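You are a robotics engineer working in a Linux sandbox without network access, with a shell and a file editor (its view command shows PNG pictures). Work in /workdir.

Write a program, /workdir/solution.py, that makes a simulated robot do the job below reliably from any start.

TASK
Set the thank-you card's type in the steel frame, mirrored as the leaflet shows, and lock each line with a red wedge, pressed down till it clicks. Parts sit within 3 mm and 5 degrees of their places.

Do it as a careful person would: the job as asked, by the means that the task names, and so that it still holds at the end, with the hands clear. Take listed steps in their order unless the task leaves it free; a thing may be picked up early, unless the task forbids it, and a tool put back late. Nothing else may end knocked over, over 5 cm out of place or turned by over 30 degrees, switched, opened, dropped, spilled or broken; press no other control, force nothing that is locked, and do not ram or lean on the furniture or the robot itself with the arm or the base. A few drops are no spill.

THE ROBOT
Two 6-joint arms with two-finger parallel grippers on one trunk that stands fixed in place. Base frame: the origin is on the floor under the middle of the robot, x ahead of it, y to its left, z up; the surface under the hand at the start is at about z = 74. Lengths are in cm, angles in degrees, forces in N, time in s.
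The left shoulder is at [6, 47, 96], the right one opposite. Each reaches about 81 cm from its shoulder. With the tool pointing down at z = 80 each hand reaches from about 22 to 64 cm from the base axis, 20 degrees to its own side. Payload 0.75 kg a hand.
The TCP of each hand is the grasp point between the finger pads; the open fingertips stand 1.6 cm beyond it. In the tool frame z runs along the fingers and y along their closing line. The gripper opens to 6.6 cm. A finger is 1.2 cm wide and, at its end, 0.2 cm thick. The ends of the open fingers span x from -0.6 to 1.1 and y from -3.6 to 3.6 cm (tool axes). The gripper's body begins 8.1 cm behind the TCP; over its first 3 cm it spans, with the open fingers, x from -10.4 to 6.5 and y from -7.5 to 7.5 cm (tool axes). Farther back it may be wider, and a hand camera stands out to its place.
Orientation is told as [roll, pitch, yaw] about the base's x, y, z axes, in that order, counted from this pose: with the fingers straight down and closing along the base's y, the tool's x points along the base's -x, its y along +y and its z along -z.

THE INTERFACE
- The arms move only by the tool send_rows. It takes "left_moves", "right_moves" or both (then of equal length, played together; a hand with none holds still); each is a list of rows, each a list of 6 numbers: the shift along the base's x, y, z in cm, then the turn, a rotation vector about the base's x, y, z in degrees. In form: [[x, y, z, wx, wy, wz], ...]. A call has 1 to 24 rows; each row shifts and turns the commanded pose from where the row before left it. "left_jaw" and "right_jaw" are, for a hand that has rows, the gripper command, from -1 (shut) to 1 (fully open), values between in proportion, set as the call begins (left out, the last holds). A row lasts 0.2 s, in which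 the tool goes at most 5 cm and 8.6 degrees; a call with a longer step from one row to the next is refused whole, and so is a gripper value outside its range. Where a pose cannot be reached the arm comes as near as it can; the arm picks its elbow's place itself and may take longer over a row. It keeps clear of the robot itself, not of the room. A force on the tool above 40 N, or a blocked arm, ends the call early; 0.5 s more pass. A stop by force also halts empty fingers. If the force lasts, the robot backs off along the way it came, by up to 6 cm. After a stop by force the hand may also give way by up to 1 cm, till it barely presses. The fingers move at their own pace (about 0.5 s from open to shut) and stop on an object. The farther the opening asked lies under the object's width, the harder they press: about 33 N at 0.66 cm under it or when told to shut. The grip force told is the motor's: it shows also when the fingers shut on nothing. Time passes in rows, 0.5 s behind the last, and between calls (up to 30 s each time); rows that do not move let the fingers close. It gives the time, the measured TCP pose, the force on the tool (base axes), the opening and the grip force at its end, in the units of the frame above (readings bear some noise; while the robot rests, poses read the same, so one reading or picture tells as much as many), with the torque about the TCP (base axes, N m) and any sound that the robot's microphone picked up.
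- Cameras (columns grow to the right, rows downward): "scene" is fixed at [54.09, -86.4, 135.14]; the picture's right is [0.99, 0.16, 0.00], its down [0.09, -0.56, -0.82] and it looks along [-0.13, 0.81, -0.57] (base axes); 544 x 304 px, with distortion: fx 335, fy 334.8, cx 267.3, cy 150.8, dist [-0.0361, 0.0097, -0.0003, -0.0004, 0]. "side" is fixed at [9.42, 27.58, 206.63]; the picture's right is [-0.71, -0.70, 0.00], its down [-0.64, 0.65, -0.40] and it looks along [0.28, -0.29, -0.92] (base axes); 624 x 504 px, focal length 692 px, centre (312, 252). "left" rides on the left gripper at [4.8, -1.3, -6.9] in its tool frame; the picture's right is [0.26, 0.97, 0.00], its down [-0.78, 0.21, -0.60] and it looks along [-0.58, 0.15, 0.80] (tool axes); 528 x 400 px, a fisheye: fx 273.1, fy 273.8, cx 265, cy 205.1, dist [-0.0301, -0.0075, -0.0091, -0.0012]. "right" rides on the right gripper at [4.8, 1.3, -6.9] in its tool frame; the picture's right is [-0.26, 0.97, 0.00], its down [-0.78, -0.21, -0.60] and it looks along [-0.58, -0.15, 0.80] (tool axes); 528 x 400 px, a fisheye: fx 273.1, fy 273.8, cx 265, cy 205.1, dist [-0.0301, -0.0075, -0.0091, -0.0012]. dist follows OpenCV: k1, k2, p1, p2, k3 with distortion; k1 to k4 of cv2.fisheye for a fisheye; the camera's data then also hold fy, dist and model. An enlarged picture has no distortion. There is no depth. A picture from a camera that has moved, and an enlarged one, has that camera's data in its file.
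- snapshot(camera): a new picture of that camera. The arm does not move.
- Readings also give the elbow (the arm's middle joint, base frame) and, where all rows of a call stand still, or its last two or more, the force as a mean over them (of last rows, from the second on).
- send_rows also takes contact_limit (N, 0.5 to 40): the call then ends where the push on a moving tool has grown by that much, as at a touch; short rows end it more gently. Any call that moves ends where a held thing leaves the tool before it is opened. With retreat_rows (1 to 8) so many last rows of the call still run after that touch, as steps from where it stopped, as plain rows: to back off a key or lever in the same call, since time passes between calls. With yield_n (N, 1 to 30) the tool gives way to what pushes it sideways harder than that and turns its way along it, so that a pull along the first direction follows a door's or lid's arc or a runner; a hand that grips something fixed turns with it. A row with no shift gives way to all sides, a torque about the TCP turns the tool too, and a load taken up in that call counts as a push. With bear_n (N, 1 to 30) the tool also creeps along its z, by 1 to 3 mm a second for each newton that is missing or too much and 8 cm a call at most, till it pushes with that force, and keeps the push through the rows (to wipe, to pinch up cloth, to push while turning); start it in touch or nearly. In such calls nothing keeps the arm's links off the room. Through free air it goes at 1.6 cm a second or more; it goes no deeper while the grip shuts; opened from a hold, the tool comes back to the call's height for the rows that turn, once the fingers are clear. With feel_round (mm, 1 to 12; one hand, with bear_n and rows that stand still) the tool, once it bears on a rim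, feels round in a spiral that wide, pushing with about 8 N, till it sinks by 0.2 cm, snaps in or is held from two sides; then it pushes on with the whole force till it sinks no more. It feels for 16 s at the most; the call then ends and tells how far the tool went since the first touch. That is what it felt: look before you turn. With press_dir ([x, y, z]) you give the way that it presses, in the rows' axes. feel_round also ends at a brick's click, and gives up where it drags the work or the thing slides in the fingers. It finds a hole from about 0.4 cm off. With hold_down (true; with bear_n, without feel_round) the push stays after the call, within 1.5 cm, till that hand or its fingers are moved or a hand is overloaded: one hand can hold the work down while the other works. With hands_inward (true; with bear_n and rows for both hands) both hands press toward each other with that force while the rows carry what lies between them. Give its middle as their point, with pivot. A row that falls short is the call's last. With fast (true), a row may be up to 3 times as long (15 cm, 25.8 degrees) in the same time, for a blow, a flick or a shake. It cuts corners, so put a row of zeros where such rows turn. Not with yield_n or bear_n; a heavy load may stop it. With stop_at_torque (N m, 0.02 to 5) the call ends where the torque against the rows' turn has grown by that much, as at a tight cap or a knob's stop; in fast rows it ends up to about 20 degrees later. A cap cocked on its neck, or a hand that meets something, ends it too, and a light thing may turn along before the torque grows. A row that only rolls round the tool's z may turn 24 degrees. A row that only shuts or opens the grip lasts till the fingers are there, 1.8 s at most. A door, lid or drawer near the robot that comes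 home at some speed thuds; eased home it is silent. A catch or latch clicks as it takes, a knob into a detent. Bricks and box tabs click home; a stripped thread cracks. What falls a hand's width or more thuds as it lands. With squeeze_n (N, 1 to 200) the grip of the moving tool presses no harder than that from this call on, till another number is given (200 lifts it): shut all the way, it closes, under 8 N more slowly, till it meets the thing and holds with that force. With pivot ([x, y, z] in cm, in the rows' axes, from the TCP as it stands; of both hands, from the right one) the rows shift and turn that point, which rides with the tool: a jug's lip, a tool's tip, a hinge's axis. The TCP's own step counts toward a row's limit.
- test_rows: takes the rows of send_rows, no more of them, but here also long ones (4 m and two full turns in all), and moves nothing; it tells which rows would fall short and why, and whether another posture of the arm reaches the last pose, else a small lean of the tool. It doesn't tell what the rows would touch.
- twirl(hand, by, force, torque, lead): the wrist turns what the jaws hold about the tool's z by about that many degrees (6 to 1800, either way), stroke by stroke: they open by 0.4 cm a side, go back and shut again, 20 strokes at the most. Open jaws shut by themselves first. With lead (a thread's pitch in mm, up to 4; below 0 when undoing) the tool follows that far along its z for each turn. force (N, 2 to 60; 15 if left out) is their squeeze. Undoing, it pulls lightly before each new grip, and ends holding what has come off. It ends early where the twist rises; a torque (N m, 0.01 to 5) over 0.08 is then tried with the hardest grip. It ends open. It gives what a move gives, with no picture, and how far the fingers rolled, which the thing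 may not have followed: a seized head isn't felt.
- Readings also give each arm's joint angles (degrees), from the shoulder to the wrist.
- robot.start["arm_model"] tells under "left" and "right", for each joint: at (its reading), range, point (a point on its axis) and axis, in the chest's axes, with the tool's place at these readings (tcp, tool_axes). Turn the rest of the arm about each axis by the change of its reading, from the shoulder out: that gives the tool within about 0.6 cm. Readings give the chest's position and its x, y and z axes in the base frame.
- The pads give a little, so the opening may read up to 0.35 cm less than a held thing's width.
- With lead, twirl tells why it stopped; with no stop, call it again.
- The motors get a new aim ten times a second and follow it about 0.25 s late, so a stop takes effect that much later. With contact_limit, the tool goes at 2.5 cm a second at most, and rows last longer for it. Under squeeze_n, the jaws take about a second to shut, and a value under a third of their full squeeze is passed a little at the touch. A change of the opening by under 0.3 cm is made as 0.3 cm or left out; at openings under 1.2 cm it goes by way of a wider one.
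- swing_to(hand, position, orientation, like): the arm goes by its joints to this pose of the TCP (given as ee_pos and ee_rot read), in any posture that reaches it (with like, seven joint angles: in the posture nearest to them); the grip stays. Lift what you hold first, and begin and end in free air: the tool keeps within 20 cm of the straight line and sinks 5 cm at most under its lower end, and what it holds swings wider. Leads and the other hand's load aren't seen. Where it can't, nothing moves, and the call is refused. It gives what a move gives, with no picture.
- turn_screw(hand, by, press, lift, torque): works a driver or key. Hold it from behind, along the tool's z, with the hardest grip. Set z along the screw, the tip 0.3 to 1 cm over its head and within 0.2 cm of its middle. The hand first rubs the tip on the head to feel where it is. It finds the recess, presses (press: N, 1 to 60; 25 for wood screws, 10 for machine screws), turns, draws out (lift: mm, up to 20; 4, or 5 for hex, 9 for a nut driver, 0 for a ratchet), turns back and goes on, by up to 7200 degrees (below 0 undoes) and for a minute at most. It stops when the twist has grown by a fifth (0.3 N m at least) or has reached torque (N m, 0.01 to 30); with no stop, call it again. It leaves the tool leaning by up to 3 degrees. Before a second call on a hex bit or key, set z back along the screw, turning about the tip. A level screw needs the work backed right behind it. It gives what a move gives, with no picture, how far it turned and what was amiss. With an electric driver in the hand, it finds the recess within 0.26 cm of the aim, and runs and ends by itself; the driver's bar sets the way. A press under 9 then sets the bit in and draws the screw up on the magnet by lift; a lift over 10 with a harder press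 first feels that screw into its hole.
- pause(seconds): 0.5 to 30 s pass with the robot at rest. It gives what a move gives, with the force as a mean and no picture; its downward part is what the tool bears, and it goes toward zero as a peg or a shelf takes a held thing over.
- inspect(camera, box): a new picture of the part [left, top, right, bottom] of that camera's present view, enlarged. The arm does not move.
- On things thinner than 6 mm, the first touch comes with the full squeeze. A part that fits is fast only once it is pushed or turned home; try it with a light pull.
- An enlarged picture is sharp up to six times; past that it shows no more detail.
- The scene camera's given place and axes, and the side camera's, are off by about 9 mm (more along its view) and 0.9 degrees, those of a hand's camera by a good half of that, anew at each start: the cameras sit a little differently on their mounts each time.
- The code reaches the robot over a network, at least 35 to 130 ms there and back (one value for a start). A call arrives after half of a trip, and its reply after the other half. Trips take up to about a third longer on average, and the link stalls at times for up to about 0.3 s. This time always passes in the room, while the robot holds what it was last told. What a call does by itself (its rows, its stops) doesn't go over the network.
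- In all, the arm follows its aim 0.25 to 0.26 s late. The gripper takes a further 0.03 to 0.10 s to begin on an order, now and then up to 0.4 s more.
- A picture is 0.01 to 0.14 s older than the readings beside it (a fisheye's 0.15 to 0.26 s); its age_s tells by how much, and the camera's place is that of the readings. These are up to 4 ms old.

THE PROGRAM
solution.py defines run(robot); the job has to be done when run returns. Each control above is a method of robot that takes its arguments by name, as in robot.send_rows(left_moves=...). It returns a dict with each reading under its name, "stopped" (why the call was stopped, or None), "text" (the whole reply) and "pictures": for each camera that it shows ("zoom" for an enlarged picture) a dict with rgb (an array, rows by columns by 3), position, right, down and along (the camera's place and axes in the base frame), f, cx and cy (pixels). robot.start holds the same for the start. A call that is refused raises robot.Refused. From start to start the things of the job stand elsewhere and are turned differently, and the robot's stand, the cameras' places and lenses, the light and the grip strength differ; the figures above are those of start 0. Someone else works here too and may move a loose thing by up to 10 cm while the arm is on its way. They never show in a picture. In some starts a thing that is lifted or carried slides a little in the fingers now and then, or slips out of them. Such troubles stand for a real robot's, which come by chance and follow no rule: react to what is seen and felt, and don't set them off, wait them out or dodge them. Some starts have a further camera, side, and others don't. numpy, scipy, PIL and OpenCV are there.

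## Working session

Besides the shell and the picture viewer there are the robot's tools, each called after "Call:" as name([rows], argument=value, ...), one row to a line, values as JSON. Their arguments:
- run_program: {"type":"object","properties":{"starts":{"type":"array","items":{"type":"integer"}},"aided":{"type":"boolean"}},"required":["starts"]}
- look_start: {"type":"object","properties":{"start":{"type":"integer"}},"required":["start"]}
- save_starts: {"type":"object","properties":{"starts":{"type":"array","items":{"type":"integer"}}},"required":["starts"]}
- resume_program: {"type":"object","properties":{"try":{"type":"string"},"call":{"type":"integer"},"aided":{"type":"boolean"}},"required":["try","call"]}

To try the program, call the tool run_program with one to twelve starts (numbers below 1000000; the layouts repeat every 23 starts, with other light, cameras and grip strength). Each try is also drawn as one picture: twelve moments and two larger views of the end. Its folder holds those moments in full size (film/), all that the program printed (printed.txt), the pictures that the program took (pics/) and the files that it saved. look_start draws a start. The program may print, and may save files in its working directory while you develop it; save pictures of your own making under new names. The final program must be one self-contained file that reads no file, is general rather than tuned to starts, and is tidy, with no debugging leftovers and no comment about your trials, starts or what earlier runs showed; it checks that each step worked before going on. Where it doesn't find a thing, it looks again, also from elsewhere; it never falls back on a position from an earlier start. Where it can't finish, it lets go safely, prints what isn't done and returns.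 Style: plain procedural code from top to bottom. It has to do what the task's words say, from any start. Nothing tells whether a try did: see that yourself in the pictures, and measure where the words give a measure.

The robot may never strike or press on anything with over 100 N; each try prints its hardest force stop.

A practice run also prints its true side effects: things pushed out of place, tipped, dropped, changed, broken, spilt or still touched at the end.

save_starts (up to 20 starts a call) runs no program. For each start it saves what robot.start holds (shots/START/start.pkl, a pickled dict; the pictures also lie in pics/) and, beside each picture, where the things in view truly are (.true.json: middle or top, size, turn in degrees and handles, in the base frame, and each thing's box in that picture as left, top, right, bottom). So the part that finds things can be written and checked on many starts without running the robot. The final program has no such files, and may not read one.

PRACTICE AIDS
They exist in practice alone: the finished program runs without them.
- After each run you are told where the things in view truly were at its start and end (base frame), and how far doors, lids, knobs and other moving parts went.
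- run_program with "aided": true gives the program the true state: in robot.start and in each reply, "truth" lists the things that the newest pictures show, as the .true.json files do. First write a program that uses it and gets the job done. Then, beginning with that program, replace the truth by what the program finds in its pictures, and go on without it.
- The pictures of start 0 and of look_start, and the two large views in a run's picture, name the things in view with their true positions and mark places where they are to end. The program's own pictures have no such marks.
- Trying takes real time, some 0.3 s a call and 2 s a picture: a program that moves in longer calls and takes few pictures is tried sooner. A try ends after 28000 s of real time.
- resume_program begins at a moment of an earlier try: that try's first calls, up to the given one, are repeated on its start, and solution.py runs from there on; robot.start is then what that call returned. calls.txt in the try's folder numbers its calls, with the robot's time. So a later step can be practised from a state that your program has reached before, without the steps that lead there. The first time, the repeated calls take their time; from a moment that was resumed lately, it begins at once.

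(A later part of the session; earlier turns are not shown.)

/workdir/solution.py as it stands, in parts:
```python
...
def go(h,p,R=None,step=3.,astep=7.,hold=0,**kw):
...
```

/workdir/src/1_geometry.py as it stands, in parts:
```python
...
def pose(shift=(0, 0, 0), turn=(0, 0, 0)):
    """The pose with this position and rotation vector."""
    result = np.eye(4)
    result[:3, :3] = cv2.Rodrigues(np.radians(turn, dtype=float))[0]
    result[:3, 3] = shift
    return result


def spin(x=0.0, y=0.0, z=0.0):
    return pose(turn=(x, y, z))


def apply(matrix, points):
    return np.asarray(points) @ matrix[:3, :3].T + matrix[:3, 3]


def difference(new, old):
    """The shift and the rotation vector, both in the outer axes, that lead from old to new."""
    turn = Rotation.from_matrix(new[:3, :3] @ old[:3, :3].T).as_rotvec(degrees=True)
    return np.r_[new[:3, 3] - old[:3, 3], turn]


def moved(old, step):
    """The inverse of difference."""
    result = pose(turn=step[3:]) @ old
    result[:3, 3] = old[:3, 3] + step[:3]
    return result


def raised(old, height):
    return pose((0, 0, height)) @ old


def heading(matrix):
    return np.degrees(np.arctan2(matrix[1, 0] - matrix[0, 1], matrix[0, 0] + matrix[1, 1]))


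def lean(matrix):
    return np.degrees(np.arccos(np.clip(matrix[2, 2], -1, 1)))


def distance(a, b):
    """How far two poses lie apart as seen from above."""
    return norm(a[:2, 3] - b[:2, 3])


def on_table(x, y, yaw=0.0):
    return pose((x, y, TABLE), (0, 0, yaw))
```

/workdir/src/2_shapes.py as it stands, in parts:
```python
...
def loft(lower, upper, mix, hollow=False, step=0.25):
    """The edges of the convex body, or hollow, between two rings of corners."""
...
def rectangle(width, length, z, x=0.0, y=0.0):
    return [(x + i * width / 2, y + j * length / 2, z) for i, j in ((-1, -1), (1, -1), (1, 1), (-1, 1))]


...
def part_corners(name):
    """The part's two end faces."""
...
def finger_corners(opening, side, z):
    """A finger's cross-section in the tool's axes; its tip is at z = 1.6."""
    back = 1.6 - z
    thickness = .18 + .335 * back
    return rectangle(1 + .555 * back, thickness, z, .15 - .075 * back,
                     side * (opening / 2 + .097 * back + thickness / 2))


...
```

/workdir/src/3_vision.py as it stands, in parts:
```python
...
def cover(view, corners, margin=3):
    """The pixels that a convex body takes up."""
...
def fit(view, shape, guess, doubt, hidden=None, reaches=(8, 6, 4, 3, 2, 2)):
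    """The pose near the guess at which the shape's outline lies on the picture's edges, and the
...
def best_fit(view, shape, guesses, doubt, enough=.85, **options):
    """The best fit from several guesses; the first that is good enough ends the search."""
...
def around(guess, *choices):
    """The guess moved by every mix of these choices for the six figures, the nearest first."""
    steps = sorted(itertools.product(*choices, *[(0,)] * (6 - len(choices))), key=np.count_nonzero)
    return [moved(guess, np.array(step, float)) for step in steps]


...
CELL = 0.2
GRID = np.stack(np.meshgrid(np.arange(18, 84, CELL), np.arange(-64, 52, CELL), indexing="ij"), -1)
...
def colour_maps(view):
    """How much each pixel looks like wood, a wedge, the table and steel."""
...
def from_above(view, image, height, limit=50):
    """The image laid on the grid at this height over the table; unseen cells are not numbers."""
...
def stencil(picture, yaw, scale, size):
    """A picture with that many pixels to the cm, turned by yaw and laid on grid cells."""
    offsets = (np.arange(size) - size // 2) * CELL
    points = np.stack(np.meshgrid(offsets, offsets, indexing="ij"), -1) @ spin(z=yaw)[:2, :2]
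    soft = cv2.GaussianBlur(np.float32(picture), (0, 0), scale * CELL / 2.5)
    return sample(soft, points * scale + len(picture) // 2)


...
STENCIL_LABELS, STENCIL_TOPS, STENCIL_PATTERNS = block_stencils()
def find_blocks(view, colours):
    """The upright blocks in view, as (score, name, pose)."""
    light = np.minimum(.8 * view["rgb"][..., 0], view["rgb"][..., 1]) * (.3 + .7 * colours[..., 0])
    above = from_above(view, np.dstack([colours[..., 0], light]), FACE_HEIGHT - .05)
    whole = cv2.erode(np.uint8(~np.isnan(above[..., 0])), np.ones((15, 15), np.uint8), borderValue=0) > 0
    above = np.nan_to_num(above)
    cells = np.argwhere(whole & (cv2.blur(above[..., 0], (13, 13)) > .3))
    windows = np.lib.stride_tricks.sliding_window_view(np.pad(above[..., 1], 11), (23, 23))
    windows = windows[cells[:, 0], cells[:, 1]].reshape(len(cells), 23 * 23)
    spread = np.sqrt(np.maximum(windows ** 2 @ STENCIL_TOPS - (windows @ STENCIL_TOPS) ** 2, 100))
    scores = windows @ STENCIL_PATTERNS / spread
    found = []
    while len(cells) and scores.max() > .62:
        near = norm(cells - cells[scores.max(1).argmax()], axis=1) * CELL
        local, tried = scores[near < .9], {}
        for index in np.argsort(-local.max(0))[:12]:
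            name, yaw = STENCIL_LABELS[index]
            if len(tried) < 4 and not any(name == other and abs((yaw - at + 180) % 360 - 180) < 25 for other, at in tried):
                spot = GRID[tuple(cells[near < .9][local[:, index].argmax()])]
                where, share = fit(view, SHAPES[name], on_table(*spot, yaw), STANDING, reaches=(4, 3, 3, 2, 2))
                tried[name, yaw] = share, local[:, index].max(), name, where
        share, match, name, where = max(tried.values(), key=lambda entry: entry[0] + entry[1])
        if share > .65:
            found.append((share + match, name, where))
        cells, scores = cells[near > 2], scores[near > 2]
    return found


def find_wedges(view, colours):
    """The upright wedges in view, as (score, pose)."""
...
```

```bash
cd /workdir; python3 - <<'EOF'
s=open('src/3_vision.py').read()
s=s.replace('''    above = from_above(view, np.dstack([colours[..., 0], light]), FACE_HEIGHT - .05)''','''    above = from_above(view, np.dstack([colours[..., :2], light]), FACE_HEIGHT - .05)''')
s=s.replace("np.pad(above[..., 1], 11)","np.pad(above[..., 2], 11)")
s=s.replace('''    scores = windows @ STENCIL_PATTERNS / spread
''','''    scores = windows @ STENCIL_PATTERNS / spread
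    red_middle = cv2.blur(above[..., 1], (5, 5))[cells[:, 0], cells[:, 1]] > .35
    scores *= red_middle[:, None] == [name == "heart" for name, _ in STENCIL_LABELS]
''')
s=s.replace("if share > .65:","if share > .65 and share + match > 1.45:")
s=s.rstrip('\n')+'''


def find_frame(view):
    """The frame's pose from one picture alone, and the share of its outline that fits."""
    above = np.nan_to_num(from_above(view, colour_maps(view), FRAME_HEIGHT, 60))
    steel = cv2.resize(above[..., 3] - .5 * above[..., 2], None, fx=.5, fy=.5, interpolation=cv2.INTER_AREA)
    plan = np.zeros((301, 301), np.float32)
    for depth, length, y, value in ((FRAME_DEPTH + 3, FRAME_LENGTH + 3, 0, -1), (FRAME_DEPTH, FRAME_LENGTH, 0, 1),
                                    *((SLOT_WIDTH, SLOT_LENGTH, y, -.5) for y in LINES)):
        cv2.fillConvexPoly(plan, np.int32(np.array(rectangle(length, depth, 0, y=y))[:, :2] * 10 + 150), value)
    matches = {yaw: cv2.filter2D(steel, -1, stencil(plan, yaw, 20, 73)) for yaw in range(-180, 0, 6)}
    yaw = max(matches, key=lambda key: matches[key].max())
    i, j = np.unravel_index(matches[yaw].argmax(), steel.shape)
    guesses = around(on_table(*GRID[2 * i, 2 * j], yaw), (0, .8, -.8), (0, .8, -.8), (0, 1.5, -1.5))
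    return best_fit(view, FRAME_SHAPE, guesses, (2, 2, 2, 4, 4, 6), reaches=(10, 8, 6, 5, 4, 3, 2, 2))


'''
open('src/3_vision.py','w').write(s)
EOF
cd src; cat > 4_arms.py <<'EOF'
# ------------------------------------------------------------------------------ the arms

SHOULDER = {"left": np.array([6, 47, 96.0]), "right": np.array([6, -47, 96.0])}
UPPER_ARM, UPPER_ARM_BEND, FOREARM, WRIST_TO_TCP = 30.594, 11.31, 30.0, 20.0
JOINT_LOW = np.array([-120, -40, 14, -120, 8, -168])
JOINT_HIGH = np.array([120, 68.5, 150, 120, 120, 168])
# How far each joint trails its command because of friction.
JOINT_TRAIL = np.array([.25, .75, .33, .1, .15, .33])
FULL_OPENING = 6.6

link = {}      # the robot and its newest readings
arms = {}      # per hand: its calibration, its camera's mount and colour, what it holds
world = {}     # where the frame is and was, and where the table is bare
loose = {}     # the poses of the parts that are not in the frame
seated = {}    # the poses, in the frame's axes, of the parts that are


class Trouble(Exception):
    """A step did not work."""


def forward(hand, q):
    turned = pose(SHOULDER[hand], (0, 0, q[0]))
    elbow = apply(turned @ spin(y=q[1] + UPPER_ARM_BEND), (0, 0, UPPER_ARM))
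    forearm = pose(elbow) @ spin(z=q[0]) @ spin(y=q[1] + q[2]) @ pose((0, 0, FOREARM), (0, 0, q[3]))
    return forearm @ spin(y=q[4]) @ pose((0, 0, WRIST_TO_TCP), (0, 0, q[5]))


def backward(hand, tool):
    """The joint angles for this pose; out of reach, those of the stretched arm."""
    wrist = apply(tool, (0, 0, -WRIST_TO_TCP)) - SHOULDER[hand]
    span = norm(wrist)
    base, slope = np.degrees([np.arctan2(wrist[1], wrist[0]), np.arccos(wrist[2] / span)])
    upper, fore = (np.degrees(np.arccos(min(1, (a * a + span * span - b * b) / (2 * a * span))))
                   for a, b in ((UPPER_ARM, FOREARM), (FOREARM, UPPER_ARM)))
    shoulder = slope - upper - UPPER_ARM_BEND
    rest = (spin(z=base) @ spin(y=slope + fore)).T @ tool
    return np.array([base, shoulder, slope + fore - shoulder, *np.degrees([
        np.arctan2(rest[1, 2], rest[0, 2]), np.arccos(np.clip(rest[2, 2], -1, 1)), np.arctan2(rest[2, 1], -rest[2, 0])])])


def true_tool(hand, q, errors=None):
    """Where the tool truly is at these readings. errors: six joint offsets, the arm's shift,
    and the fingers' shift and turn on the wrist."""
    errors = arms[hand]["errors"] if errors is None else errors
    return pose(errors[6:9]) @ forward(hand, q + errors[:6]) @ pose(errors[9:12], errors[12:])


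def joints_for(hand, tool):
    """The inverse of true_tool."""
    errors = arms[hand]["errors"]
    return backward(hand, pose(-errors[6:9]) @ tool @ inv(pose(errors[9:12], errors[12:]))) - errors[:6]


def strain(hand, tool):
    """Nothing for an easy pose, more near the joints' limits, infinite beyond them."""
    q = joints_for(hand, tool)
    if (q < JOINT_LOW).any() or (q > JOINT_HIGH).any():
        return np.inf
    return max(0, q[1] - 60) / 6 + max(0, abs(q[5]) - 155) / 10 + max(0, abs(q[3]) - 60) / 30


def read_tool(hand):
    reading = link["reading"]
    tool = pose(reading[hand + "_ee_pos"])
    tool[:3, :3] = Rotation.from_euler("xyz", reading[hand + "_ee_rot"], degrees=True).as_matrix()
    return tool @ spin(y=180)


def joints_now(hand):
    return backward(hand, read_tool(hand))


def tool_now(hand):
    return true_tool(hand, joints_now(hand))


def opening_now(hand):
    return link["reading"][hand + "_gripper_width"]


def send(hand, rows, **options):
    """Plays the rows, and keeps the readings and whether a click was heard."""
    for first in range(0, len(rows), 24):
        chunk = [[float(value) for value in row] for row in rows[first:first + 24]]
        link["reading"] = link["robot"].send_rows(**{hand + "_moves": chunk}, **options)
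        link["clicked"] |= "click" in link["reading"]["text"].lower()
        if link["reading"]["stopped"]:
            arms[hand].update(aim=joints_now(hand), trail=np.zeros(6))
            raise Trouble(f"the {hand} arm was stopped ({link['reading']['stopped']})")


def follow(hand, path, touching=False, rest=0, **options):
    """Goes through these joint angles, leading each joint by what it trails.

    In free air the arm is then taken to be where it reads, so the next move makes up for what
    this one missed. While touching, the aim is kept, and what lies between them is a push."""
    arm = arms[hand]
    rows = []
    for q in path:
        before = forward(hand, arm["aim"] + JOINT_TRAIL * arm["trail"])
        arm.update(trail=np.clip(arm["trail"] + (q - arm["aim"]) / .1, -1, 1), aim=q)
        step = difference(forward(hand, q + JOINT_TRAIL * arm["trail"]), before)
        count = int(max(norm(step[:3]) / 4.9, norm(step[3:]) / 8.5)) + 1
        rows += [step / count] * count
    send(hand, rows + [np.zeros(6)] * rest, **options)
    if not touching:
        arm["aim"] = joints_now(hand)


def straight(hand, goals, pace=1.5):
    """Joint angles along straight lines through these poses, pace cm apart."""
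    path, last = [], true_tool(hand, arms[hand]["aim"])
    for goal in goals:
        step = difference(goal, last)
        count = int(max(norm(step[:3]) / pace, norm(step[3:]) / (4 * pace))) + 1
        path += [joints_for(hand, moved(last, step * (k + 1) / count)) for k in range(count)]
        last = goal
    return path


def glide(hand, *goals, pace=1.5, **options):
    follow(hand, straight(hand, goals, pace), **options)


def settle(hand, goal, within=.2, degrees=.7, tries=4):
    """Corrects the tool's pose in small steps, and tells how far off it stays."""
    for _ in range(tries):
        miss = difference(goal, tool_now(hand))
        if norm(miss[:3]) < within and norm(miss[3:]) < degrees:
            break
        glide(hand, goal, rest=1)
    return norm(difference(goal, tool_now(hand))[:3])


def relax(hand):
    """Takes the push away without moving."""
    arm = arms[hand]
    step = difference(read_tool(hand), forward(hand, arm["aim"] + JOINT_TRAIL * arm["trail"]))
    send(hand, [step / 2] * 2)
    arm.update(aim=joints_now(hand), trail=np.zeros(6))


def jaw(hand, opening):
    """The option of send_rows that sets this opening."""
    arms[hand]["opening"] = opening
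    return {hand + "_jaw": float(np.clip(2 * opening / FULL_OPENING - 1, -1, 1))}


def set_jaw(hand, opening):
    send(hand, [np.zeros(6)] * 3, **jaw(hand, opening))


def hand_points(hand, opening):
    """Spheres that outline the hand, in the tool's axes: middles and radii."""
    fingers = [corner for z in (1.6, .7, -.4, -1.8, -3.4, -5) for side in (-1, 1)
               for corner in finger_corners(opening, side, z)]
    body = [(x, y, -8.1) for x in (-3, 3) for y in (-7.5, -4, 0, 4, 7.5)]
    body += [(x, y, z) for x, z in ((-7, -8.1), (-10.4, -8.1), (-10.4, -11)) for y in (-3, 0, 3)]
    camera = (5.5, 1.4 if hand == "right" else -1.4, -7.9)
    return np.array([*fingers, *body, camera]), np.r_[np.zeros(len(fingers)), np.full(len(body), .4), 1.9]


def lowest(hand, tool):
    """How high over the table the hand and what it holds are."""
    points, radii = hand_points(hand, FULL_OPENING)
    heights = apply(tool, points)[:, 2] - radii
    if arms[hand]["held"]:
        name, grip = arms[hand]["held"]
        heights = np.r_[heights, apply(tool @ grip, np.reshape(part_corners(name), (-1, 3)))[:, 2]]
    return heights.min() - TABLE


def travel(hand, goal, **options):
    """Goes up, over everything on the table, and down to the goal."""
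    other = "left" if hand == "right" else "right"
    if not arms[other]["parked"]:
        park(other)
    arms[hand]["parked"] = False
    cross(hand, goal, **options)


def cross(hand, goal, **options):
    def clear(tool):
        return raised(tool, max(0, 4.8 - lowest(hand, tool)))

    start = true_tool(hand, arms[hand]["aim"])
    path = straight(hand, [clear(start)])
    first, last = path[-1], joints_for(hand, clear(goal))
    pace = 3 if arms[hand]["held"] else 4
    count = int(max(distance(start, goal) / pace, np.abs(last - first).max() / 7)) + 2
    for share in np.linspace(0, 1, count + 1)[1:]:
        path.append(joints_for(hand, clear(true_tool(hand, first + share * (last - first)))))
    follow(hand, path + [(path[-1] + joints_for(hand, goal)) / 2, joints_for(hand, goal)], **options)


def park(hand):
    cross(hand, pose((36, SHOULDER[hand][1] * .85, TABLE + 20), (0, 180, 0)))
    arms[hand]["parked"] = True


EOF
cat > 5_looking.py <<'EOF'
# ------------------------------------------------------------------------------ looking

TABLE_COLOUR = (140, 155, 125)
GAZE = np.array([-.35, 0, .94])
HELD = (.4, .4, .4, 2, 2, 2)
NEAR = (.5, .5, .3, .5, .5, 2)


def prepare(hand, picture, camera):
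    rgb = np.float32(picture["rgb"] * arms[hand]["colour"])
    rows, columns = np.indices(rgb.shape[:2])
    hidden = np.hypot(columns - picture["cx"], rows - picture["cy"]) > .93 * picture["f"]
    hidden[:4] = hidden[-4:] = hidden[:, :4] = hidden[:, -4:] = True
    return dict(picture, rgb=rgb, mixes=cv2.GaussianBlur(rgb @ MIXES.T, (0, 0), .7), camera=camera, hidden=hidden)


def look(hand):
    """A new view from this hand, once it has come to rest, with the fingers marked as hidden."""
    link["reading"] = link["robot"].pause(seconds=.6)
    view = prepare(hand, link["robot"].snapshot(camera=hand)["pictures"][hand], arms[hand]["mount"])
    view["rim"] = view["hidden"].copy()
    for side in (-1, 1):
        view["hidden"] |= cover(view, [finger_corners(opening_now(hand), side, z) for z in (1.6, -5.5)])
    view.update(hand=hand, joints=joints_now(hand), tool=tool_now(hand))
    view["camera"] = view["tool"] @ arms[hand]["mount"]
    note_view(view)  #D
    return view


def viewpoint(hand, point, away=27, swing=0, twist=0, tilt=10):
    """A tool pose that shows this point of the table, tilted outward as far as it has to be."""
    offset = np.asarray(point) - SHOULDER[hand][:2]
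    bearing = np.degrees(np.arctan2(offset[1], offset[0]))
    for more in range(0, 45, 5):
        tool = spin(z=bearing + swing) @ spin(y=180 - tilt - more) @ spin(z=twist)
        tool[:3, 3] = (*point, TABLE) - apply(tool, arms[hand]["mount"][:3, 3] + away * GAZE)
        if strain(hand, tool) < .7 and lowest(hand, tool) > 6:
            return tool
    return None


def meet_arm(hand):
    """Sets up an arm's record from the start's readings."""
    picture = link["robot"].start["pictures"][hand]
    camera = pose(picture["position"])
    camera[:3, :3] = Rotation.from_matrix(np.array([picture[key] for key in ("right", "down", "along")]).T).as_matrix()
    arms[hand] = {"errors": np.zeros(15), "mount": inv(read_tool(hand)) @ camera, "colour": np.ones(3),
                  "aim": joints_now(hand), "trail": np.zeros(6), "held": None, "parked": False}


def find_mount(hand):
    """Finds the camera's colour cast from the table, and its true place from the fingertips."""
    arm = arms[hand]
    tips = np.concatenate([loft(*(finger_corners(FULL_OPENING, side, z) for z in (1.6, -2.4)), DARK, step=.15)
                           for side in (-1, 1)])
    guesses = [pose(arm["mount"][:3, :3] @ guess[:3, 3])
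               for guess in around(np.eye(4), (0, .6, -.6), (0, .6, -.6), (0, 1.3, -1.3))]
    for x, y in ((32, .6), (40, .75), (34, .3)):
        cross(hand, viewpoint(hand, (x, y * SHOULDER[hand][1]), 18), **jaw(hand, FULL_OPENING))
        arm["colour"] = np.ones(3)
        picture = look(hand)
        arm["colour"] = TABLE_COLOUR / np.median(picture["rgb"][20:130, 120:400], (0, 1))
        where, share = best_fit(prepare(hand, picture, arm["mount"]), tips[tips[:, 2] > -2.3], guesses,
                                (1, 1, 1, .4, .4, .4), .9, reaches=(16, 12, 8, 6, 4, 3, 2, 2))
        say("mount", hand, share, difference(where, np.eye(4)))  #D
        if share > .75:
            arm["mount"] = inv(where) @ arm["mount"]
            return
    raise Trouble(f"the {hand} camera does not show the fingertips")


def solve_errors(sightings):
    """Finds the arms' errors and the frame's pose that agree best with all sightings of it."""
    usual = np.tile([2, 1, 1, 4, 2, 4, .4, .4, .6, .15, .15, .15, .4, .4, .1], 2)

    def misses(figures):
        errors = dict(zip(arms, figures[3:].reshape(2, 15)))
        result = [figures[3:] / usual]
        for view, frame_from_tool in sightings:
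            seen = true_tool(view["hand"], view["joints"], errors[view["hand"]]) @ frame_from_tool
            result.append(difference(seen, on_table(*figures[:3])) / (.12, .12, .15, .4, .4, .25))
        return np.concatenate(result)

    start = np.r_[world["frame"][:2, 3], heading(world["frame"]), *(arm["errors"] for arm in arms.values())]
    figures = least_squares(misses, start, loss="soft_l1", max_nfev=25).x
    world["frame"] = on_table(*figures[:3])
    for arm, errors in zip(arms.values(), figures[3:].reshape(2, 15)):
        arm["errors"] = errors
    link["misses"] = misses(figures)[30:].reshape(-1, 6) * (.12, .12, .15, .4, .4, .25)  #D


def refresh(view):
    view["tool"] = true_tool(view["hand"], view["joints"])
    view["camera"] = view["tool"] @ arms[view["hand"]]["mount"]


def calibrate():
    """Finds the frame, and looks at it from many postures to learn where the tools truly are."""
    for point in itertools.product((52, 38, 64), (-8, -28, 8)):
        tool = viewpoint("right", point, 33)
        if tool is not None:
            travel("right", tool)
            world["frame"], share = find_frame(look("right"))
            say("frame", share, world["frame"][:3, 3], heading(world["frame"]))  #D
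            if share > .6:
                break
    else:
        raise Trouble("the frame was not found")
    sightings = []
    postures = ((27, 0, 0, 10), (21, 25, 0, 25), (21, -25, -50, 15), (22, 0, 60, 20), (24, 0, 120, 25), (22, 0, -110, 25))
    for hand, inward in (("right", 1), ("left", -1)):
        for away, swing, twist, tilt in postures:
            tool = viewpoint(hand, world["frame"][:2, 3], away, inward * swing, inward * twist, tilt)
            if tool is None:
                continue
            travel(hand, tool)
            view = look(hand)
            guesses = around(world["frame"], (0, .7, -.7), (0, .7, -.7))
            where, share = max(find_frame(view), best_fit(view, FRAME_SHAPE, guesses, (2, 2, 2, 3, 3, 4)),
                               key=lambda result: result[1])
            where, share = fit(view, FRAME_SHAPE, where, (2, 2, 2, 4, 4, 4), reaches=(4, 3, 2, 2))
            note_fit(view, "frame", where, share)  #D
            if share > .65 and abs(heading(inv(where) @ world["frame"])) < 30:
                sightings.append((view, inv(view["tool"]) @ where))
                solve_errors(sightings)
        if sum(view["hand"] == hand for view, _ in sightings) < 2:
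            raise Trouble(f"the {hand} camera shows the frame too poorly")
    say("calibrated", len(sightings), world["frame"][:3, 3], heading(world["frame"]), "\n", link["misses"], "\n", arms["left"]["errors"], "\n", arms["right"]["errors"])  #D
    for view, _ in sightings:
        refresh(view)
        scan(view)


def in_frame(where):
    x, y, _ = apply(inv(world["frame"]), where[:3, 3])
    return abs(x) < FRAME_LENGTH / 2 and abs(y) < FRAME_DEPTH / 2


def scan(view):
    """Notes the loose parts and the bare table that this view shows."""
    colours = colour_maps(view)
    world["bare"] |= from_above(view, colours, 0, 55)[..., 2] > .5
    held = [arm["held"][0] for arm in arms.values() if arm["held"]]
    found = find_blocks(view, colours)
    for score, where in find_wedges(view, colours):
        free = [name for name in WEDGES if name not in seated and name not in held]
        gaps = {name: distance(loose[name], where) if name in loose else 12 for name in free}
        if gaps and not in_frame(where):
            name = min(gaps, key=gaps.get)
            loose[name] = where
    for _, name, where in sorted(found, key=lambda entry: entry[0]):
        if name not in held and name not in seated and not in_frame(where):
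            for other in [other for other in loose if distance(loose[other], where) < 1.5]:
                del loose[other]
            loose[name] = where


def search(names, near=None):
    """Looks over the table, from near a given place outward, until these parts are found."""
    points = list(itertools.product((32, 46, 58, 68), range(-50, 41, 15)))
    while points and any(name not in loose for name in names):
        if near is None:
            point = max(points, key=lambda p: unseen(p))
        else:
            point = min(points, key=lambda p: norm(p - near[:2, 3]))
        points.remove(point)
        hand = "left" if point[1] > 0 else "right"
        tool = viewpoint(hand, point, 24)
        if tool is not None:
            travel(hand, tool, **jaw(hand, FULL_OPENING))
            scan(look(hand))
    missing = [name for name in names if name not in loose]
    if missing:
        raise Trouble("not found: " + ", ".join(missing))


def unseen(point):
    return (~world["bare"][norm(GRID - point, axis=2) < 8]).mean() - distance(on_table(*point), world["frame"]) / 100


def body(name, where):
    return apply(where, np.reshape(part_corners(name), (-1, 3)))


def measure_held(view):
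    """Finds how the part sits in the fingers, and marks it as hiding what is behind it."""
    arm = arms[view["hand"]]
    name, grip = arm["held"]
    slid = [view["tool"] @ guess for guess in around(grip, (0, .4, -.4), (0,), (0, .5, -.4), (0,), (0, 15, -15))]
    where, share = best_fit(view, SHAPES[name], slid, HELD, .8, hidden=view["rim"], reaches=(10, 8, 6, 4, 3, 2, 2))
    note_fit(view, name, where, share, view["rim"])  #D
    say("held", name, share, difference(inv(view["tool"]) @ where, grip))  #D
    if share < .55:
        raise Trouble(f"{name} is not seen in the fingers")
    arm["held"] = name, inv(view["tool"]) @ where
    view["hidden"] |= cover(view, body(name, where))
    return where


def measure_frame(view, doubt=NEAR, slack=.5):
    """Finds the frame anew, near where it was."""
    hidden = view["hidden"].copy()
    for name, where in seated.items():
        hidden |= cover(view, body(name, world["frame"] @ where), 5)
    guesses = around(world["frame"], (0, slack, -slack), (0, slack, -slack))
    where, share = best_fit(view, FRAME_SHAPE, guesses, doubt, .75, hidden=hidden, reaches=(10, 8, 6, 4, 3, 2, 2))
    note_fit(view, "frame", where, share, hidden)  #D
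    say("frame", share, difference(where, world["frame"]))  #D
    if share < .5:
        raise Trouble("the frame is not where it was")
    world["frame"] = on_table(*where[:2, 3], heading(where))
    return where


EOF
cat > 6_planning.py <<'EOF'
# ------------------------------------------------------------------------------ planning

HOVER = 3.5
SETTING_TILT = 25
DRAG_BEARING = -150


def height_of(name):
    return WEDGE_HEIGHT if name in WEDGES else FACE_HEIGHT


def grip_pose(height, yaw=0, tilt=0, roll=0, back=0):
    """The tool's pose, in a thing's axes, with the fingertips at this height. With no yaw they
    close along the thing's y; a positive tilt lifts the camera; back grips nearer to the hand."""
    return (spin(z=yaw) @ pose((back * np.sign(tilt), 0, height), (0, tilt, 0)) @ spin(x=roll)
            @ spin(y=180) @ pose((-.15, 0, -1.6)))


def grip_height(name):
    return 1.85 if name in WEDGES else 1.1


def setting_grip(name):
    return grip_pose(grip_height(name), 0, SETTING_TILT)


def place_of(name):
    """Where the part belongs, in the frame's axes."""
    y, line = next((y, line) for y, line in LINES.items() if name in line)
    before = sum(WIDTH[other] for other in line[:line.index(name)])
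    return pose((SLOT_LENGTH / 2 - before - WIDTH[name] / 2, y, FLOOR))


def obstacles(but=None):
    """Boxes, as the pose of their middle and their half sizes."""
    frame = world["frame"]
    boxes = [(raised(frame, FRAME_HEIGHT / 2), (FRAME_LENGTH / 2, FRAME_DEPTH / 2, FRAME_HEIGHT / 2)),
             (frame @ pose((0, FRAME_DEPTH / 2 + 1.5, FRAME_HEIGHT / 2)), (4.5, 1.6, FRAME_HEIGHT / 2))]
    for name, where in {**loose, **{name: frame @ where for name, where in seated.items()}}.items():
        if name != but:
            half = height_of(name) / 2
            boxes.append((where @ pose((0, 0, half)), (WIDTH[name] / 2, PART_LENGTH / 2, half)))
    return boxes


def gap_to(boxes, points):
    """Each point's distance from the nearest box; inside one it is negative."""
    beyond = np.array([np.abs(apply(inv(where), points)) - half for where, half in boxes])
    return (norm(np.maximum(beyond, 0), axis=2) + np.minimum(beyond.max(2), 0)).min(0)


def crowding(hand, tool, opening, boxes):
    """Nothing where the hand has room, more where it is close to things, infinite where it has none."""
    points, radii = hand_points(hand, opening)
    points = apply(tool, points)
    gap = (np.minimum(gap_to(boxes, points), points[:, 2] - TABLE + .2) - radii).min()
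    return np.inf if gap < .05 else 4 * max(0, .6 - gap)


def grips(name, where):
    """All ways to take a loose part, as (cost, hand, grip, opening), the easiest first."""
    boxes, result = obstacles(name), []
    for hand, quarter, tilt, (askew, roll), back in itertools.product(
            arms, range(4), (0, 15, -15, 25, -25, -32, -38, -44, -49),
            ((0, 0), (15, 0), (-15, 0), (0, 12), (0, -12), (15, 12), (-15, -12), (15, -12), (-15, 12), (28, 0), (-28, 0)),
            (0, .6)):
        if (back or roll or abs(askew) > 20) and tilt > -30:
            continue
        grip = grip_pose(grip_height(name), 90 * quarter + askew, tilt, roll, back)
        cost = abs(tilt) / 30 + abs(askew) / 9 + abs(roll) / 7 + back * 1.5 + strain(hand, where @ grip)
        if cost < np.inf and strain(hand, raised(where @ grip, HOVER)) < np.inf:
            opening = (WIDTH[name] if quarter % 2 else PART_LENGTH) + 1.5 + abs(askew) / 25 + abs(roll) / 30
            cost += crowding(hand, where @ grip, opening, boxes)
            if cost < np.inf:
                result.append((cost, hand, grip, opening))
    return sorted(result, key=lambda entry: entry[0])


def facings(name, where):
    return [where, where @ spin(z=180)] if name in SYMMETRIC else [where]


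def setting_cost(name, where, boxes):
    """How hard it is for the right hand to take the part as it has to for setting it."""
    tool = where @ setting_grip(name)
    cost = max(strain("right", tool), strain("right", raised(tool, HOVER)))
    return cost if cost == np.inf else cost + crowding("right", tool, PART_LENGTH + 1.4, boxes)


def dock_pose():
    """The nearest place to draw the frame to, at which the right hand reaches all of it with ease."""
    way = apply(spin(z=DRAG_BEARING), (1, 0, 0))
    for length in range(25):
        dock = pose(length * way) @ world["frame"]
        if all(joints_for("right", dock @ place_of(name) @ setting_grip(name))[1] < 52 for name in WEDGES):
            break
    return dock


def lane(margin):
    """The boxes that the frame sweeps between its home and its dock, with room for the hand."""
    step = difference(world["dock"], world["home"])
    return [(moved(world["home"], step * share) @ pose((0, 1.5, 0)),
             (FRAME_LENGTH / 2 + margin, FRAME_DEPTH / 2 + 1.5 + margin, 5)) for share in np.linspace(0, 1, 6)]


def free_spots(name):
    """Points of bare table that are clear of the other parts and of the frame's lane."""
    points = np.array([(x, y, TABLE + 1) for x in np.arange(27, 52, 2.) for y in np.arange(-46, 33, 2.)])
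    bare = world["bare"] | (norm(GRID - loose[name][:2, 3], axis=2) < 5)
    share = cv2.blur(np.float32(bare), (37, 37))[tuple(np.int32((points[:, :2] - GRID[0, 0]) / CELL).T)]
    return points[(share > .93) & (gap_to(obstacles(name), points) > 4.2) & (gap_to(lane(0), points) > 4.6), :2]


def plan_move(name):
    """A grip and a new place that bring the part to where it can be taken for setting, or else
    to where the hands have more choice: (hand, grip, opening, place)."""
    where, boxes, spots = loose[name], obstacles(name), free_spots(name)
    ready, handy = [], []
    for spot in spots:
        for yaw in (0, 15, -15, 30):
            place = on_table(*spot, heading(world["frame"]) + yaw)
            cost = setting_cost(name, place, boxes) + abs(yaw) / 40 + distance(place, world["dock"]) / 30
            ready += [(cost, facing) for facing in facings(name, place) if cost < 2.5]
    for spot in spots:
        cost = 4 + abs(norm(spot - SHOULDER["left"][:2]) - 45) / 10 if spot[1] > 0 else 4 + abs(norm(spot - SHOULDER["right"][:2]) - 45) / 10
        handy += [(cost + abs(spot[1]) / 20, on_table(*spot, heading(where) + yaw)) for yaw in (0, 45, -45, 90, -90)]
    places = sorted(ready + handy, key=lambda entry: entry[0])
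    best = np.inf, None
    for grip_cost, hand, grip, opening in grips(name, where)[:14]:
        for place_cost, place in places:
            cost = grip_cost + place_cost
            if cost >= best[0]:
                break
            cost += max(strain(hand, place @ grip), strain(hand, raised(place @ grip, HOVER)))
            if cost < best[0]:
                cost += crowding(hand, place @ grip, opening, boxes)
                best = min(best, (cost, (hand, grip, opening, place)), key=lambda entry: entry[0])
    if best[1] is None:
        raise Trouble(f"no hand can take {name}")
    say("plan", name, best[0], best[1][0], "grip", heading(best[1][1] @ spin(y=180)), 180 - lean(best[1][1]), "to", best[1][3][:2, 3], heading(best[1][3]))  #D
    return best[1]


EOF
cat > 7_skills.py <<'EOF'
# ------------------------------------------------------------------------------ handling parts


def take(hand, name, where, grip, opening):
    """Picks a loose part up, after finding it anew from right above."""
    travel(hand, raised(where @ grip, HOVER), **jaw(hand, opening))
    for _ in range(2):
        view = look(hand)
        guesses = around(where, (0, .7, -.7), (0, .7, -.7), (0,), (0,), (0,), (0, 20, -20))
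        seen, share = best_fit(view, SHAPES[name], guesses, (1, 1, .4, .3, .3, 10), reaches=(12, 9, 6, 4, 3, 2, 2))
        note_fit(view, name, seen, share)  #D
        say("take", name, share, difference(seen, where))  #D
        if share < .7:
            del loose[name]
            scan(view)
            search([name], where)
            raise Trouble(f"{name} was not where it had been")
        loose[name] = on_table(*seen[:2, 3], heading(seen))
        shift, where = distance(seen, where), pose(seen[:3, 3], (0, 0, heading(seen)))
        if strain(hand, where @ grip) == np.inf:
            raise Trouble(f"{name} needs another grip")
        if shift < 1:
            break
        glide(hand, raised(where @ grip, HOVER))
    goal = where @ grip
    glide(hand, raised(goal, 1.8), raised(goal, 1.6), pace=1, rest=1)
    settle(hand, raised(goal, 1.6), .3, 2, 2)
    glide(hand, raised(goal, .1), pace=.6, rest=1)
    miss = settle(hand, goal, .2, 2, 2)
    say("at grip", difference(tool_now(hand), goal))  #D
    if miss > .5:
        raise Trouble(f"the fingers did not get down beside {name}")
    grip = inv(tool_now(hand)) @ where
    set_jaw(hand, 0)
    say("shut", opening_now(hand), opening)  #D
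    if not 1.7 < opening_now(hand) < opening - .6:
        raise Trouble(f"the fingers missed {name}")
    arms[hand]["held"] = name, centred(name, grip)
    del loose[name]


def centred(name, grip):
    """The part's pose in the tool's axes once the fingers have turned and slid it between them."""
    axis = np.argmax(np.abs(grip[1, :3]))
    across = grip[:3, axis] * np.sign(grip[1, axis])
    turn = np.degrees(np.cross(across, (0, 1, 0)))
    middle = apply(grip, (0, 0, grip_height(name)))
    return pose(middle * (1, 0, 1), turn) @ pose(-middle) @ grip


def tool_for(hand, where):
    """The tool's pose that puts the held part there."""
    return where @ inv(arms[hand]["held"][1])


def release(hand, opening):
    relax(hand)
    set_jaw(hand, opening)
    arms[hand]["held"] = None
    glide(hand, raised(tool_now(hand), HOVER + .5), pace=1)


def put_down(hand, place, opening):
    """Stands the held part on the table."""
    name = arms[hand]["held"][0]
    travel(hand, tool_for(hand, raised(place, HOVER)))
    view = look(hand)
    measure_held(view)
    scan(view)
    goal = tool_for(hand, place)
    glide(hand, raised(goal, .9), rest=1)
    glide(hand, raised(goal, -.45), pace=.4, touching=True)
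    say("put", difference(tool_now(hand), goal))  #D
    where = tool_now(hand) @ arms[hand]["held"][1]
    loose[name] = on_table(*where[:2, 3], heading(where))
    release(hand, opening)


def move_part(name):
    hand, grip, opening, place = plan_move(name)
    take(hand, name, loose[name], grip, opening)
    put_down(hand, place, opening)


def fetch(name):
    """Gets the part into the right hand, held as it has to be for setting it."""
    for _ in range(4):
        search([name])
        costs = [(setting_cost(name, where, obstacles(name)), where) for where in facings(name, loose[name])]
        cost, where = min(costs, key=lambda entry: entry[0])
        if cost < 2.5:
            take("right", name, where, setting_grip(name), PART_LENGTH + 1.4)
            return
        move_part(name)
    raise Trouble(f"{name} could not be brought within reach")


def entry_x(view, frame, name):
    """Where along the slot the part goes in, and where it ends, from the part before it."""
    line = next(line for line in LINES.values() if name in line)
    end = place_of(name)[0, 3]
    if line.index(name):
        before = line[line.index(name) - 1]
        where, share = fit(view, SHAPES[before], frame @ seated[before], (.3, .3, .1, .3, .3, 1))
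        note_fit(view, before, where, share)  #D
        say("before", before, share, difference(inv(frame) @ where, place_of(before)))  #D
        if share > .5:
            end = min(end, (inv(frame) @ where)[0, 3] - (WIDTH[before] + WIDTH[name]) / 2)
    if name in WEDGES:
        return (end + WIDTH[name] / 2 - SLOT_LENGTH / 2) / 2, end
    return end - .7, end


def insert(name):
    """Sets the held part in its slot. It goes in rolled a little, so that its near edge dips into
    the slot and the slot's wall guides it; then it is slid up to the part before it."""
    hand = "right"
    y = place_of(name)[1, 3]
    for attempt in range(4):
        above = world["frame"] @ place_of(name) @ pose((-1.6, 0, 2.7))
        (glide if attempt else travel)(hand, tool_for(hand, above))
        view = look(hand)
        measure_held(view)
        frame = measure_frame(view)
        x, end = entry_x(view, frame, name)

        def tool(along, across, up, roll=0):
            return tool_for(hand, frame @ pose((along, y + across, FLOOR + up), (roll, 0, 0)))

        ready = tool(x, .3, 1.45, 5)
        glide(hand, raised(ready, .5), ready, pace=.8, rest=1)
        settle(hand, ready, .15, .5, 5)
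        report("ready", frame, name)  #D
        glide(hand, tool(x, .3, .7, 5), pace=.25, touching=True)
        report("down", frame, name)  #D
        glide(hand, tool(x, -.3, .6, 5), pace=.15, touching=True)
        report("wall", frame, name)  #D
        glide(hand, tool(x, -.2, .2, 2), tool(x, 0, -.2), pace=.2, touching=True)
        report("floor", frame, name)  #D
        if name not in WEDGES:
            glide(hand, tool(end + .3, 0, 0), pace=.25, touching=True)
            report("slid", frame, name)  #D
        relax(hand)
        view = look(hand)
        where = inv(measure_frame_with(view)) @ view["tool"] @ arms[hand]["held"][1]
        say("IN", name, difference(where, place_of(name)))  #D
        if where[2, 3] < FLOOR + (.7 if name in WEDGES else .3) and abs(where[1, 3] - y) < .2 and lean(where) < 6:
            seated[name] = pose((where[0, 3], y, FLOOR))
            release(hand, PART_LENGTH + 1.3)
            return
        glide(hand, raised(tool_now(hand), 1.6), pace=.5)
    raise Trouble(f"{name} does not go into its slot")


def measure_frame_with(view):
    measure_held(view)
    return measure_frame(view)


def press_wedge(name):
    """Presses the wedge down with the shut fingertips until it clicks."""
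    hand = "right"
    top = world["frame"] @ seated[name] @ grip_pose(WEDGE_HEIGHT + .2, 0, SETTING_TILT, back=-.4)
    travel(hand, raised(top, 2), **jaw(hand, 0))
    settle(hand, raised(top, 1.2), .2, 1)
    link["clicked"] = False
    for depth in np.arange(.5, 3.6, .5):
        glide(hand, raised(top, -depth), pace=.25, touching=True)
        say("press", depth, difference(tool_now(hand), top), link["reading"]["right_contact_force"], link["clicked"])  #D
        if link["clicked"]:
            break
    relax(hand)
    glide(hand, raised(top, 3))


# ------------------------------------------------------------------------------ moving the frame


def look_at_frame():
    travel("right", viewpoint("right", world["frame"][:2, 3], 22), **jaw("right", FULL_OPENING))
    view = look("right")
    measure_frame(view, (2, 2, .4, .5, .5, 8), 1.2)
    scan(view)


def shove(goal, contact):
    """With the hand on the frame at this pose in its axes, slides the frame to the goal."""
    glide("right", goal @ contact, pace=.8, touching=True)
    miss = difference(goal @ contact, tool_now("right")) * (1, 1, 0, 0, 0, 0)
    say("shove", miss, link["reading"]["right_contact_force"])  #D
    glide("right", moved(goal @ contact, np.clip(miss, -1.5, 1.5)), pace=.8, touching=True)
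    relax("right")
    where = tool_now("right") @ inv(contact)
    world["frame"] = on_table(*where[:2, 3], heading(goal))


def rail_point(goal, y):
    """The point at this y on the line along which the frame's middle has to go."""
    way = apply(inv(world["frame"]), goal[:3, 3])
    return pose((np.clip(way[0] / way[1] * y, -5, 5), y, 0))


def draw_frame_near():
    """Pinches the frame's near rail and draws the frame to its dock."""
    contact = rail_point(world["dock"], RAIL / 2 - FRAME_DEPTH / 2) @ grip_pose(FLOOR + .35, 0, 15)
    travel("right", raised(world["frame"] @ contact, 3), **jaw("right", 3.6))
    goal = measure_frame(look("right")) @ contact
    glide("right", raised(goal, .2), pace=.8, rest=1)
    settle("right", goal, .2, 2, 3)
    set_jaw("right", 0)
    say("rail", opening_now("right"))  #D
    if 1 < opening_now("right") < 2.2:
        shove(world["dock"], contact)
    set_jaw("right", 3.6)
    look_at_frame()


def push_frame_home():
    """Pushes the frame back with two fingertips against its near side."""
    contact = rail_point(world["home"], -FRAME_DEPTH / 2 - .55) @ grip_pose(.75, 90, -24)
    before = world["frame"] @ pose((0, -1, 0)) @ contact
    travel("right", raised(before, 3), **jaw("right", FULL_OPENING))
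    glide("right", raised(before, .2), pace=.8, rest=1)
    settle("right", before, .25, 2, 3)
    glide("right", world["frame"] @ contact, pace=.5, touching=True)
    shove(world["home"], contact)
    glide("right", pose((-1, 0, 0)) @ tool_now("right"))
    look_at_frame()


EOF
cat > 8_run.py <<'EOF'
# ------------------------------------------------------------------------------ the job


def recover():
    """Brings the hands back to a safe, empty state."""
    for hand, arm in arms.items():
        if arm["held"] and opening_now(hand) < 1.5:
            arm["held"] = None
        if arm["held"]:
            raise Trouble("still holding")
        if not arm["parked"]:
            relax(hand)
            set_jaw(hand, max(opening_now(hand) + 1.2, 4.5))
            glide(hand, raised(tool_now(hand), 3))


def persist(step, *arguments):
    for attempt in range(4):
        try:
            return step(*arguments)
        except Trouble as trouble:
            say("TROUBLE", step.__name__, arguments, trouble)  #D
            if attempt == 3:
                raise
            recover()


def set_part(name):
    fetch(name)
    insert(name)


def run(robot):
    link.update(robot=robot, reading=robot.start, clicked=False)
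    world["bare"] = np.zeros(GRID.shape[:2], bool)
    for hand in SHOULDER:
        meet_arm(hand)
    for hand in ("left", "right"):
        find_mount(hand)
    calibrate()
    search(list(WIDTH))
    check_truth()  #D
    world.update(home=world["frame"], dock=dock_pose())
    say("dock", world["dock"][:2, 3])  #D
    while True:
        blocking = [name for name in loose if gap_to(lane(0), body(name, loose[name])).min() < 2]
        if not blocking:
            break
        persist(move_part, blocking[0])
    draw_frame_near()
    say("docked", difference(world["frame"], world["dock"]))  #D
    for name in [name for line in LINES.values() for name in line[:-1]] + list(WEDGES):
        persist(set_part, name)
        if name in WEDGES:
            press_wedge(name)
    push_frame_home()
    for hand in arms:
        park(hand)
EOF
cat > ../dev/debug_tail.py <<'EOF'


import pickle, time, traceback
np.set_printoptions(precision=2, suppress=True, linewidth=200)
DBG = {"views": [], "calls": [], "t0": time.time(), "truth": {}, "lines": []}
def say(*a):
    line = "%4.0f #%d v%d " % (link["reading"]["time"], len(DBG["calls"]), len(DBG["views"]) - 1) + " ".join("%.2f" % x if isinstance(x, (float, np.floating)) else str(x) for x in a)
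    DBG["lines"].append(line)
def note_view(view):
    view["index"] = len(DBG["views"])
    d = {k: view[k] for k in ("f", "fy", "cx", "cy", "dist", "camera", "tool", "joints", "hand")}
    d.update(png=cv2.imencode(".png", DBG["pic"])[1], colour=arms[view["hand"]]["colour"], mount=arms[view["hand"]]["mount"], opening=opening_now(view["hand"]), held=arms[view["hand"]]["held"], fits=[], truth=DBG.get("seen"), call=len(DBG["calls"]),
             loose=dict(loose), seated=dict(seated), frame=world.get("frame"))
    DBG["views"].append(d)
def note_fit(view, name, where, share, hidden=None):
    DBG["views"][view["index"]]["fits"].append((name, where, share, np.packbits(view["hidden"] if hidden is None else hidden)))
def report(tag, frame, name):
    say("  ", tag, difference(inv(frame) @ tool_now("right") @ arms["right"]["held"][1], place_of(name)), link["reading"]["right_contact_force"])
def check_truth():
    for n, p in loose.items():
        t = DBG["truth"].get(n.lower())
        say("  part", n, p[:3, 3], heading(p), "" if t is None else (p[:2, 3] - t["centre"][:2], t["yaw"]))
class Spy:
    def __init__(self, robot): self.robot = robot; self.start = robot.start; self.Refused = robot.Refused
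    def __getattr__(self, name):
        def call(**kw):
            r = getattr(self.robot, name)(**kw)
            if name == "snapshot":
                DBG["pic"] = r["pictures"][kw["camera"]]["rgb"]; DBG["seen"] = r.get("truth")
                try:
                    for t in (r.get("truth") or []): DBG["truth"][t["name"].replace("letter ", "").replace(" block", "")] = t
                except Exception: pass
            DBG["calls"].append((name, kw, {k: v for k, v in r.items() if k not in ("pictures", "truth", "arm_model")}, {h: (a["aim"], a["trail"]) for h, a in arms.items()}))
            return r
        return call
_run = run
def run(robot):
    try: _run(Spy(robot))
    except Exception: DBG["lines"].append(traceback.format_exc()); print(traceback.format_exc()[-600:])
    finally:
        open("log.txt", "w").write("\n".join(DBG["lines"]) + "\n")
        pickle.dump({k: DBG[k] for k in ("views", "calls")}, open("log.pkl", "wb"))
        print("calls", len(DBG["calls"]), "views", len(DBG["views"]), "real %.0f" % (time.time() - DBG["t0"]), "sim", link["reading"]["time"], "troubles", sum("TROUBLE" in l for l in DBG["lines"]))
EOF
cat > ../dev/build.py <<'EOF'
import glob,sys
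s=''.join(open(f).read() for f in sorted(glob.glob('/workdir/src/[0-9]*.py')))
if 'final' in sys.argv: s=''.join(l for l in s.splitlines(True) if not l.rstrip().endswith('#D'))
else:
    s+=open('/workdir/dev/debug_tail.py').read()
    for extra in sys.argv[1:]: s+='\n'+open(extra).read()
compile(s,'solution','exec');open('/workdir/solution.py','w').write(s);print(len(s.splitlines()),'lines')
EOF
cd ..; cat > /tmp/stop1.py <<'EOF'
def dock_pose(): raise Trouble("stop")
EOF
python3 dev/build.py /tmp/stop1.py; python3 -c "
import time;t=time.time();import solution;print(time.time()-t)"
```

```text
1299 lines
0.42627716064453125
```

Call:
run_program(starts=[0,9], aided=true)

```text
start 0: the program ran to its end; ended at 200 s after 114 calls; force stops 0; side effects: none; picture: runs/010_start0/film.png
truly, at the start (base frame, cm): letter t block middle [56.2, -23.8, 75.2], turned -81.0 degrees; letter h block middle [46.5, 13.0, 75.2], turned 88.0 degrees; letter a block middle [55.3, -41.0, 75.2], turned -93.0 degrees; letter n block middle [44.5, 22.9, 75.2], turned 6.0 degrees; letter k block middle [62.1, -24.4, 75.2], turned -93.0 degrees; flower block middle [54.9, 14.1, 75.2], turned -161.0 degrees; letter y block middle [37.9, -5.0, 75.2], turned 125.0 degrees; letter o block middle [35.9, -33.5, 75.2], turned -69.0 degrees; letter u block middle [52.1, 6.1, 75.2], turned -94.0 degrees; heart block middle [44.2, -43.1, 75.2], turned -130.0 degrees; locking wedge middle [40.3, -16.5, 75.4], turned -75.0 degrees; locking wedge middle [65.1, 4.8, 75.4], turned 8.0 degrees; printing frame middle [54.5, -10.0, 74.8], turned -90.0 degrees; letter l block middle [56.5, -34.0, 75.2], turned -85.0 degrees; letter e block middle [56.5, 21.5, 75.2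], turned 82.0 degrees
truly, at the end (base frame, cm): letter t block middle [56.2, -23.8, 75.2], turned -81.0 degrees; letter h block middle [46.5, 13.0, 75.2], turned 88.0 degrees; letter a block middle [55.3, -41.0, 75.2], turned -93.0 degrees; letter n block middle [44.5, 22.9, 75.2], turned 6.0 degrees; letter k block middle [62.1, -24.4, 75.2], turned -93.0 degrees; flower block middle [54.9, 14.1, 75.2], turned -161.0 degrees; letter y block middle [37.9, -5.0, 75.2], turned 125.0 degrees; letter o block middle [35.9, -33.5, 75.2], turned -69.0 degrees; letter u block middle [52.1, 6.1, 75.2], turned -94.0 degrees; heart block middle [44.2, -43.1, 75.2], turned -130.0 degrees; locking wedge middle [40.3, -16.5, 75.4], turned -75.0 degrees; locking wedge middle [65.1, 4.8, 75.4], turned 8.0 degrees; letter e block middle [56.5, 21.5, 75.2], turned 82.0 degrees; letter l block middle [56.5, -34.0, 75.2], turned -85.0 degrees; printing frame middle [54.5, -10.0, 74.8], turned -90.0 degrees; ink case middle [52.0, -65.0, 74.9], turned -82.0 degrees
Traceback (most recent call last):
  File "solution.py", line 1292, in run
    try: _run(Spy(robot))
         ~~~~^^^^^^^^^^^^
  File "solution.py", line 1239, in run
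    world.update(home=world["frame"], dock=dock_pose())
                                           ~~~~~~~~~^^
  File "solution.py", line 1299, in dock_pose
    def dock_pose(): raise Trouble("stop")
                     ^^^^^^^^^^^^^^^^^^^^^
<run_path>.Trouble: stop

calls 114 views 33 real 131 sim 200.4 troubles 0

start 9: the program ran to its end; ended at 211 s after 122 calls; force stops 0; side effects: none; picture: runs/010_start9/film.png
truly, at the start (base frame, cm): letter t block middle [48.8, -30.2, 75.2], turned -74.0 degrees; letter h block middle [37.4, 9.5, 75.2], turned 88.0 degrees; letter a block middle [62.4, -41.8, 75.2], turned -73.0 degrees; letter n block middle [46.8, 25.1, 75.2], turned 12.0 degrees; letter k block middle [62.5, -28.2, 75.2], turned -63.0 degrees; flower block middle [54.7, 15.7, 75.2], turned -159.0 degrees; letter y block middle [44.8, 8.3, 75.2], turned 85.0 degrees; letter o block middle [42.8, -36.5, 75.2], turned -52.0 degrees; letter u block middle [51.3, 8.0, 75.2], turned -75.0 degrees; heart block middle [51.8, -41.7, 75.2], turned -90.0 degrees; locking wedge middle [48.4, -24.9, 75.4], turned -84.0 degrees; locking wedge middle [62.5, 10.1, 75.4], turned -9.0 degrees; letter e block middle [56.5, 21.5, 75.2], turned 82.0 degrees; printing frame middle [54.5, -10.0, 74.8], turned -90.0 degrees; letter l block middle [56.5, -34.0, 75.2], turned -85.0 degrees
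truly, at the end (base frame, cm): letter t block middle [48.8, -30.2, 75.2], turned -74.0 degrees; letter h block middle [37.4, 9.5, 75.2], turned 88.0 degrees; letter a block middle [62.4, -41.8, 75.2], turned -73.0 degrees; letter n block middle [46.8, 25.1, 75.2], turned 12.0 degrees; letter k block middle [62.5, -28.2, 75.2], turned -63.0 degrees; flower block middle [54.7, 15.7, 75.2], turned -159.0 degrees; letter y block middle [44.8, 8.3, 75.2], turned 85.0 degrees; letter o block middle [42.8, -36.5, 75.2], turned -52.0 degrees; letter u block middle [51.3, 8.0, 75.2], turned -75.0 degrees; heart block middle [51.8, -41.7, 75.2], turned -90.0 degrees; locking wedge middle [48.4, -24.9, 75.4], turned -84.0 degrees; locking wedge middle [62.5, 10.1, 75.4], turned -9.0 degrees; letter l block middle [56.5, -34.0, 75.2], turned -85.0 degrees; ink case middle [52.0, -65.0, 74.9], turned -82.0 degrees; paper pad middle [59.0, 44.0, 74.6], turned -95.0 degrees; ink case middle [64.0, -63.0, 74.9], turned -102.0 degrees
Traceback (most recent call last):
  File "solution.py", line 1292, in run
    try: _run(Spy(robot))
         ~~~~^^^^^^^^^^^^
  File "solution.py", line 1239, in run
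    world.update(home=world["frame"], dock=dock_pose())
                                           ~~~~~~~~~^^
  File "solution.py", line 1299, in dock_pose
    def dock_pose(): raise Trouble("stop")
                     ^^^^^^^^^^^^^^^^^^^^^
<run_path>.Trouble: stop

calls 122 views 35 real 138 sim 210.9 troubles 0
```

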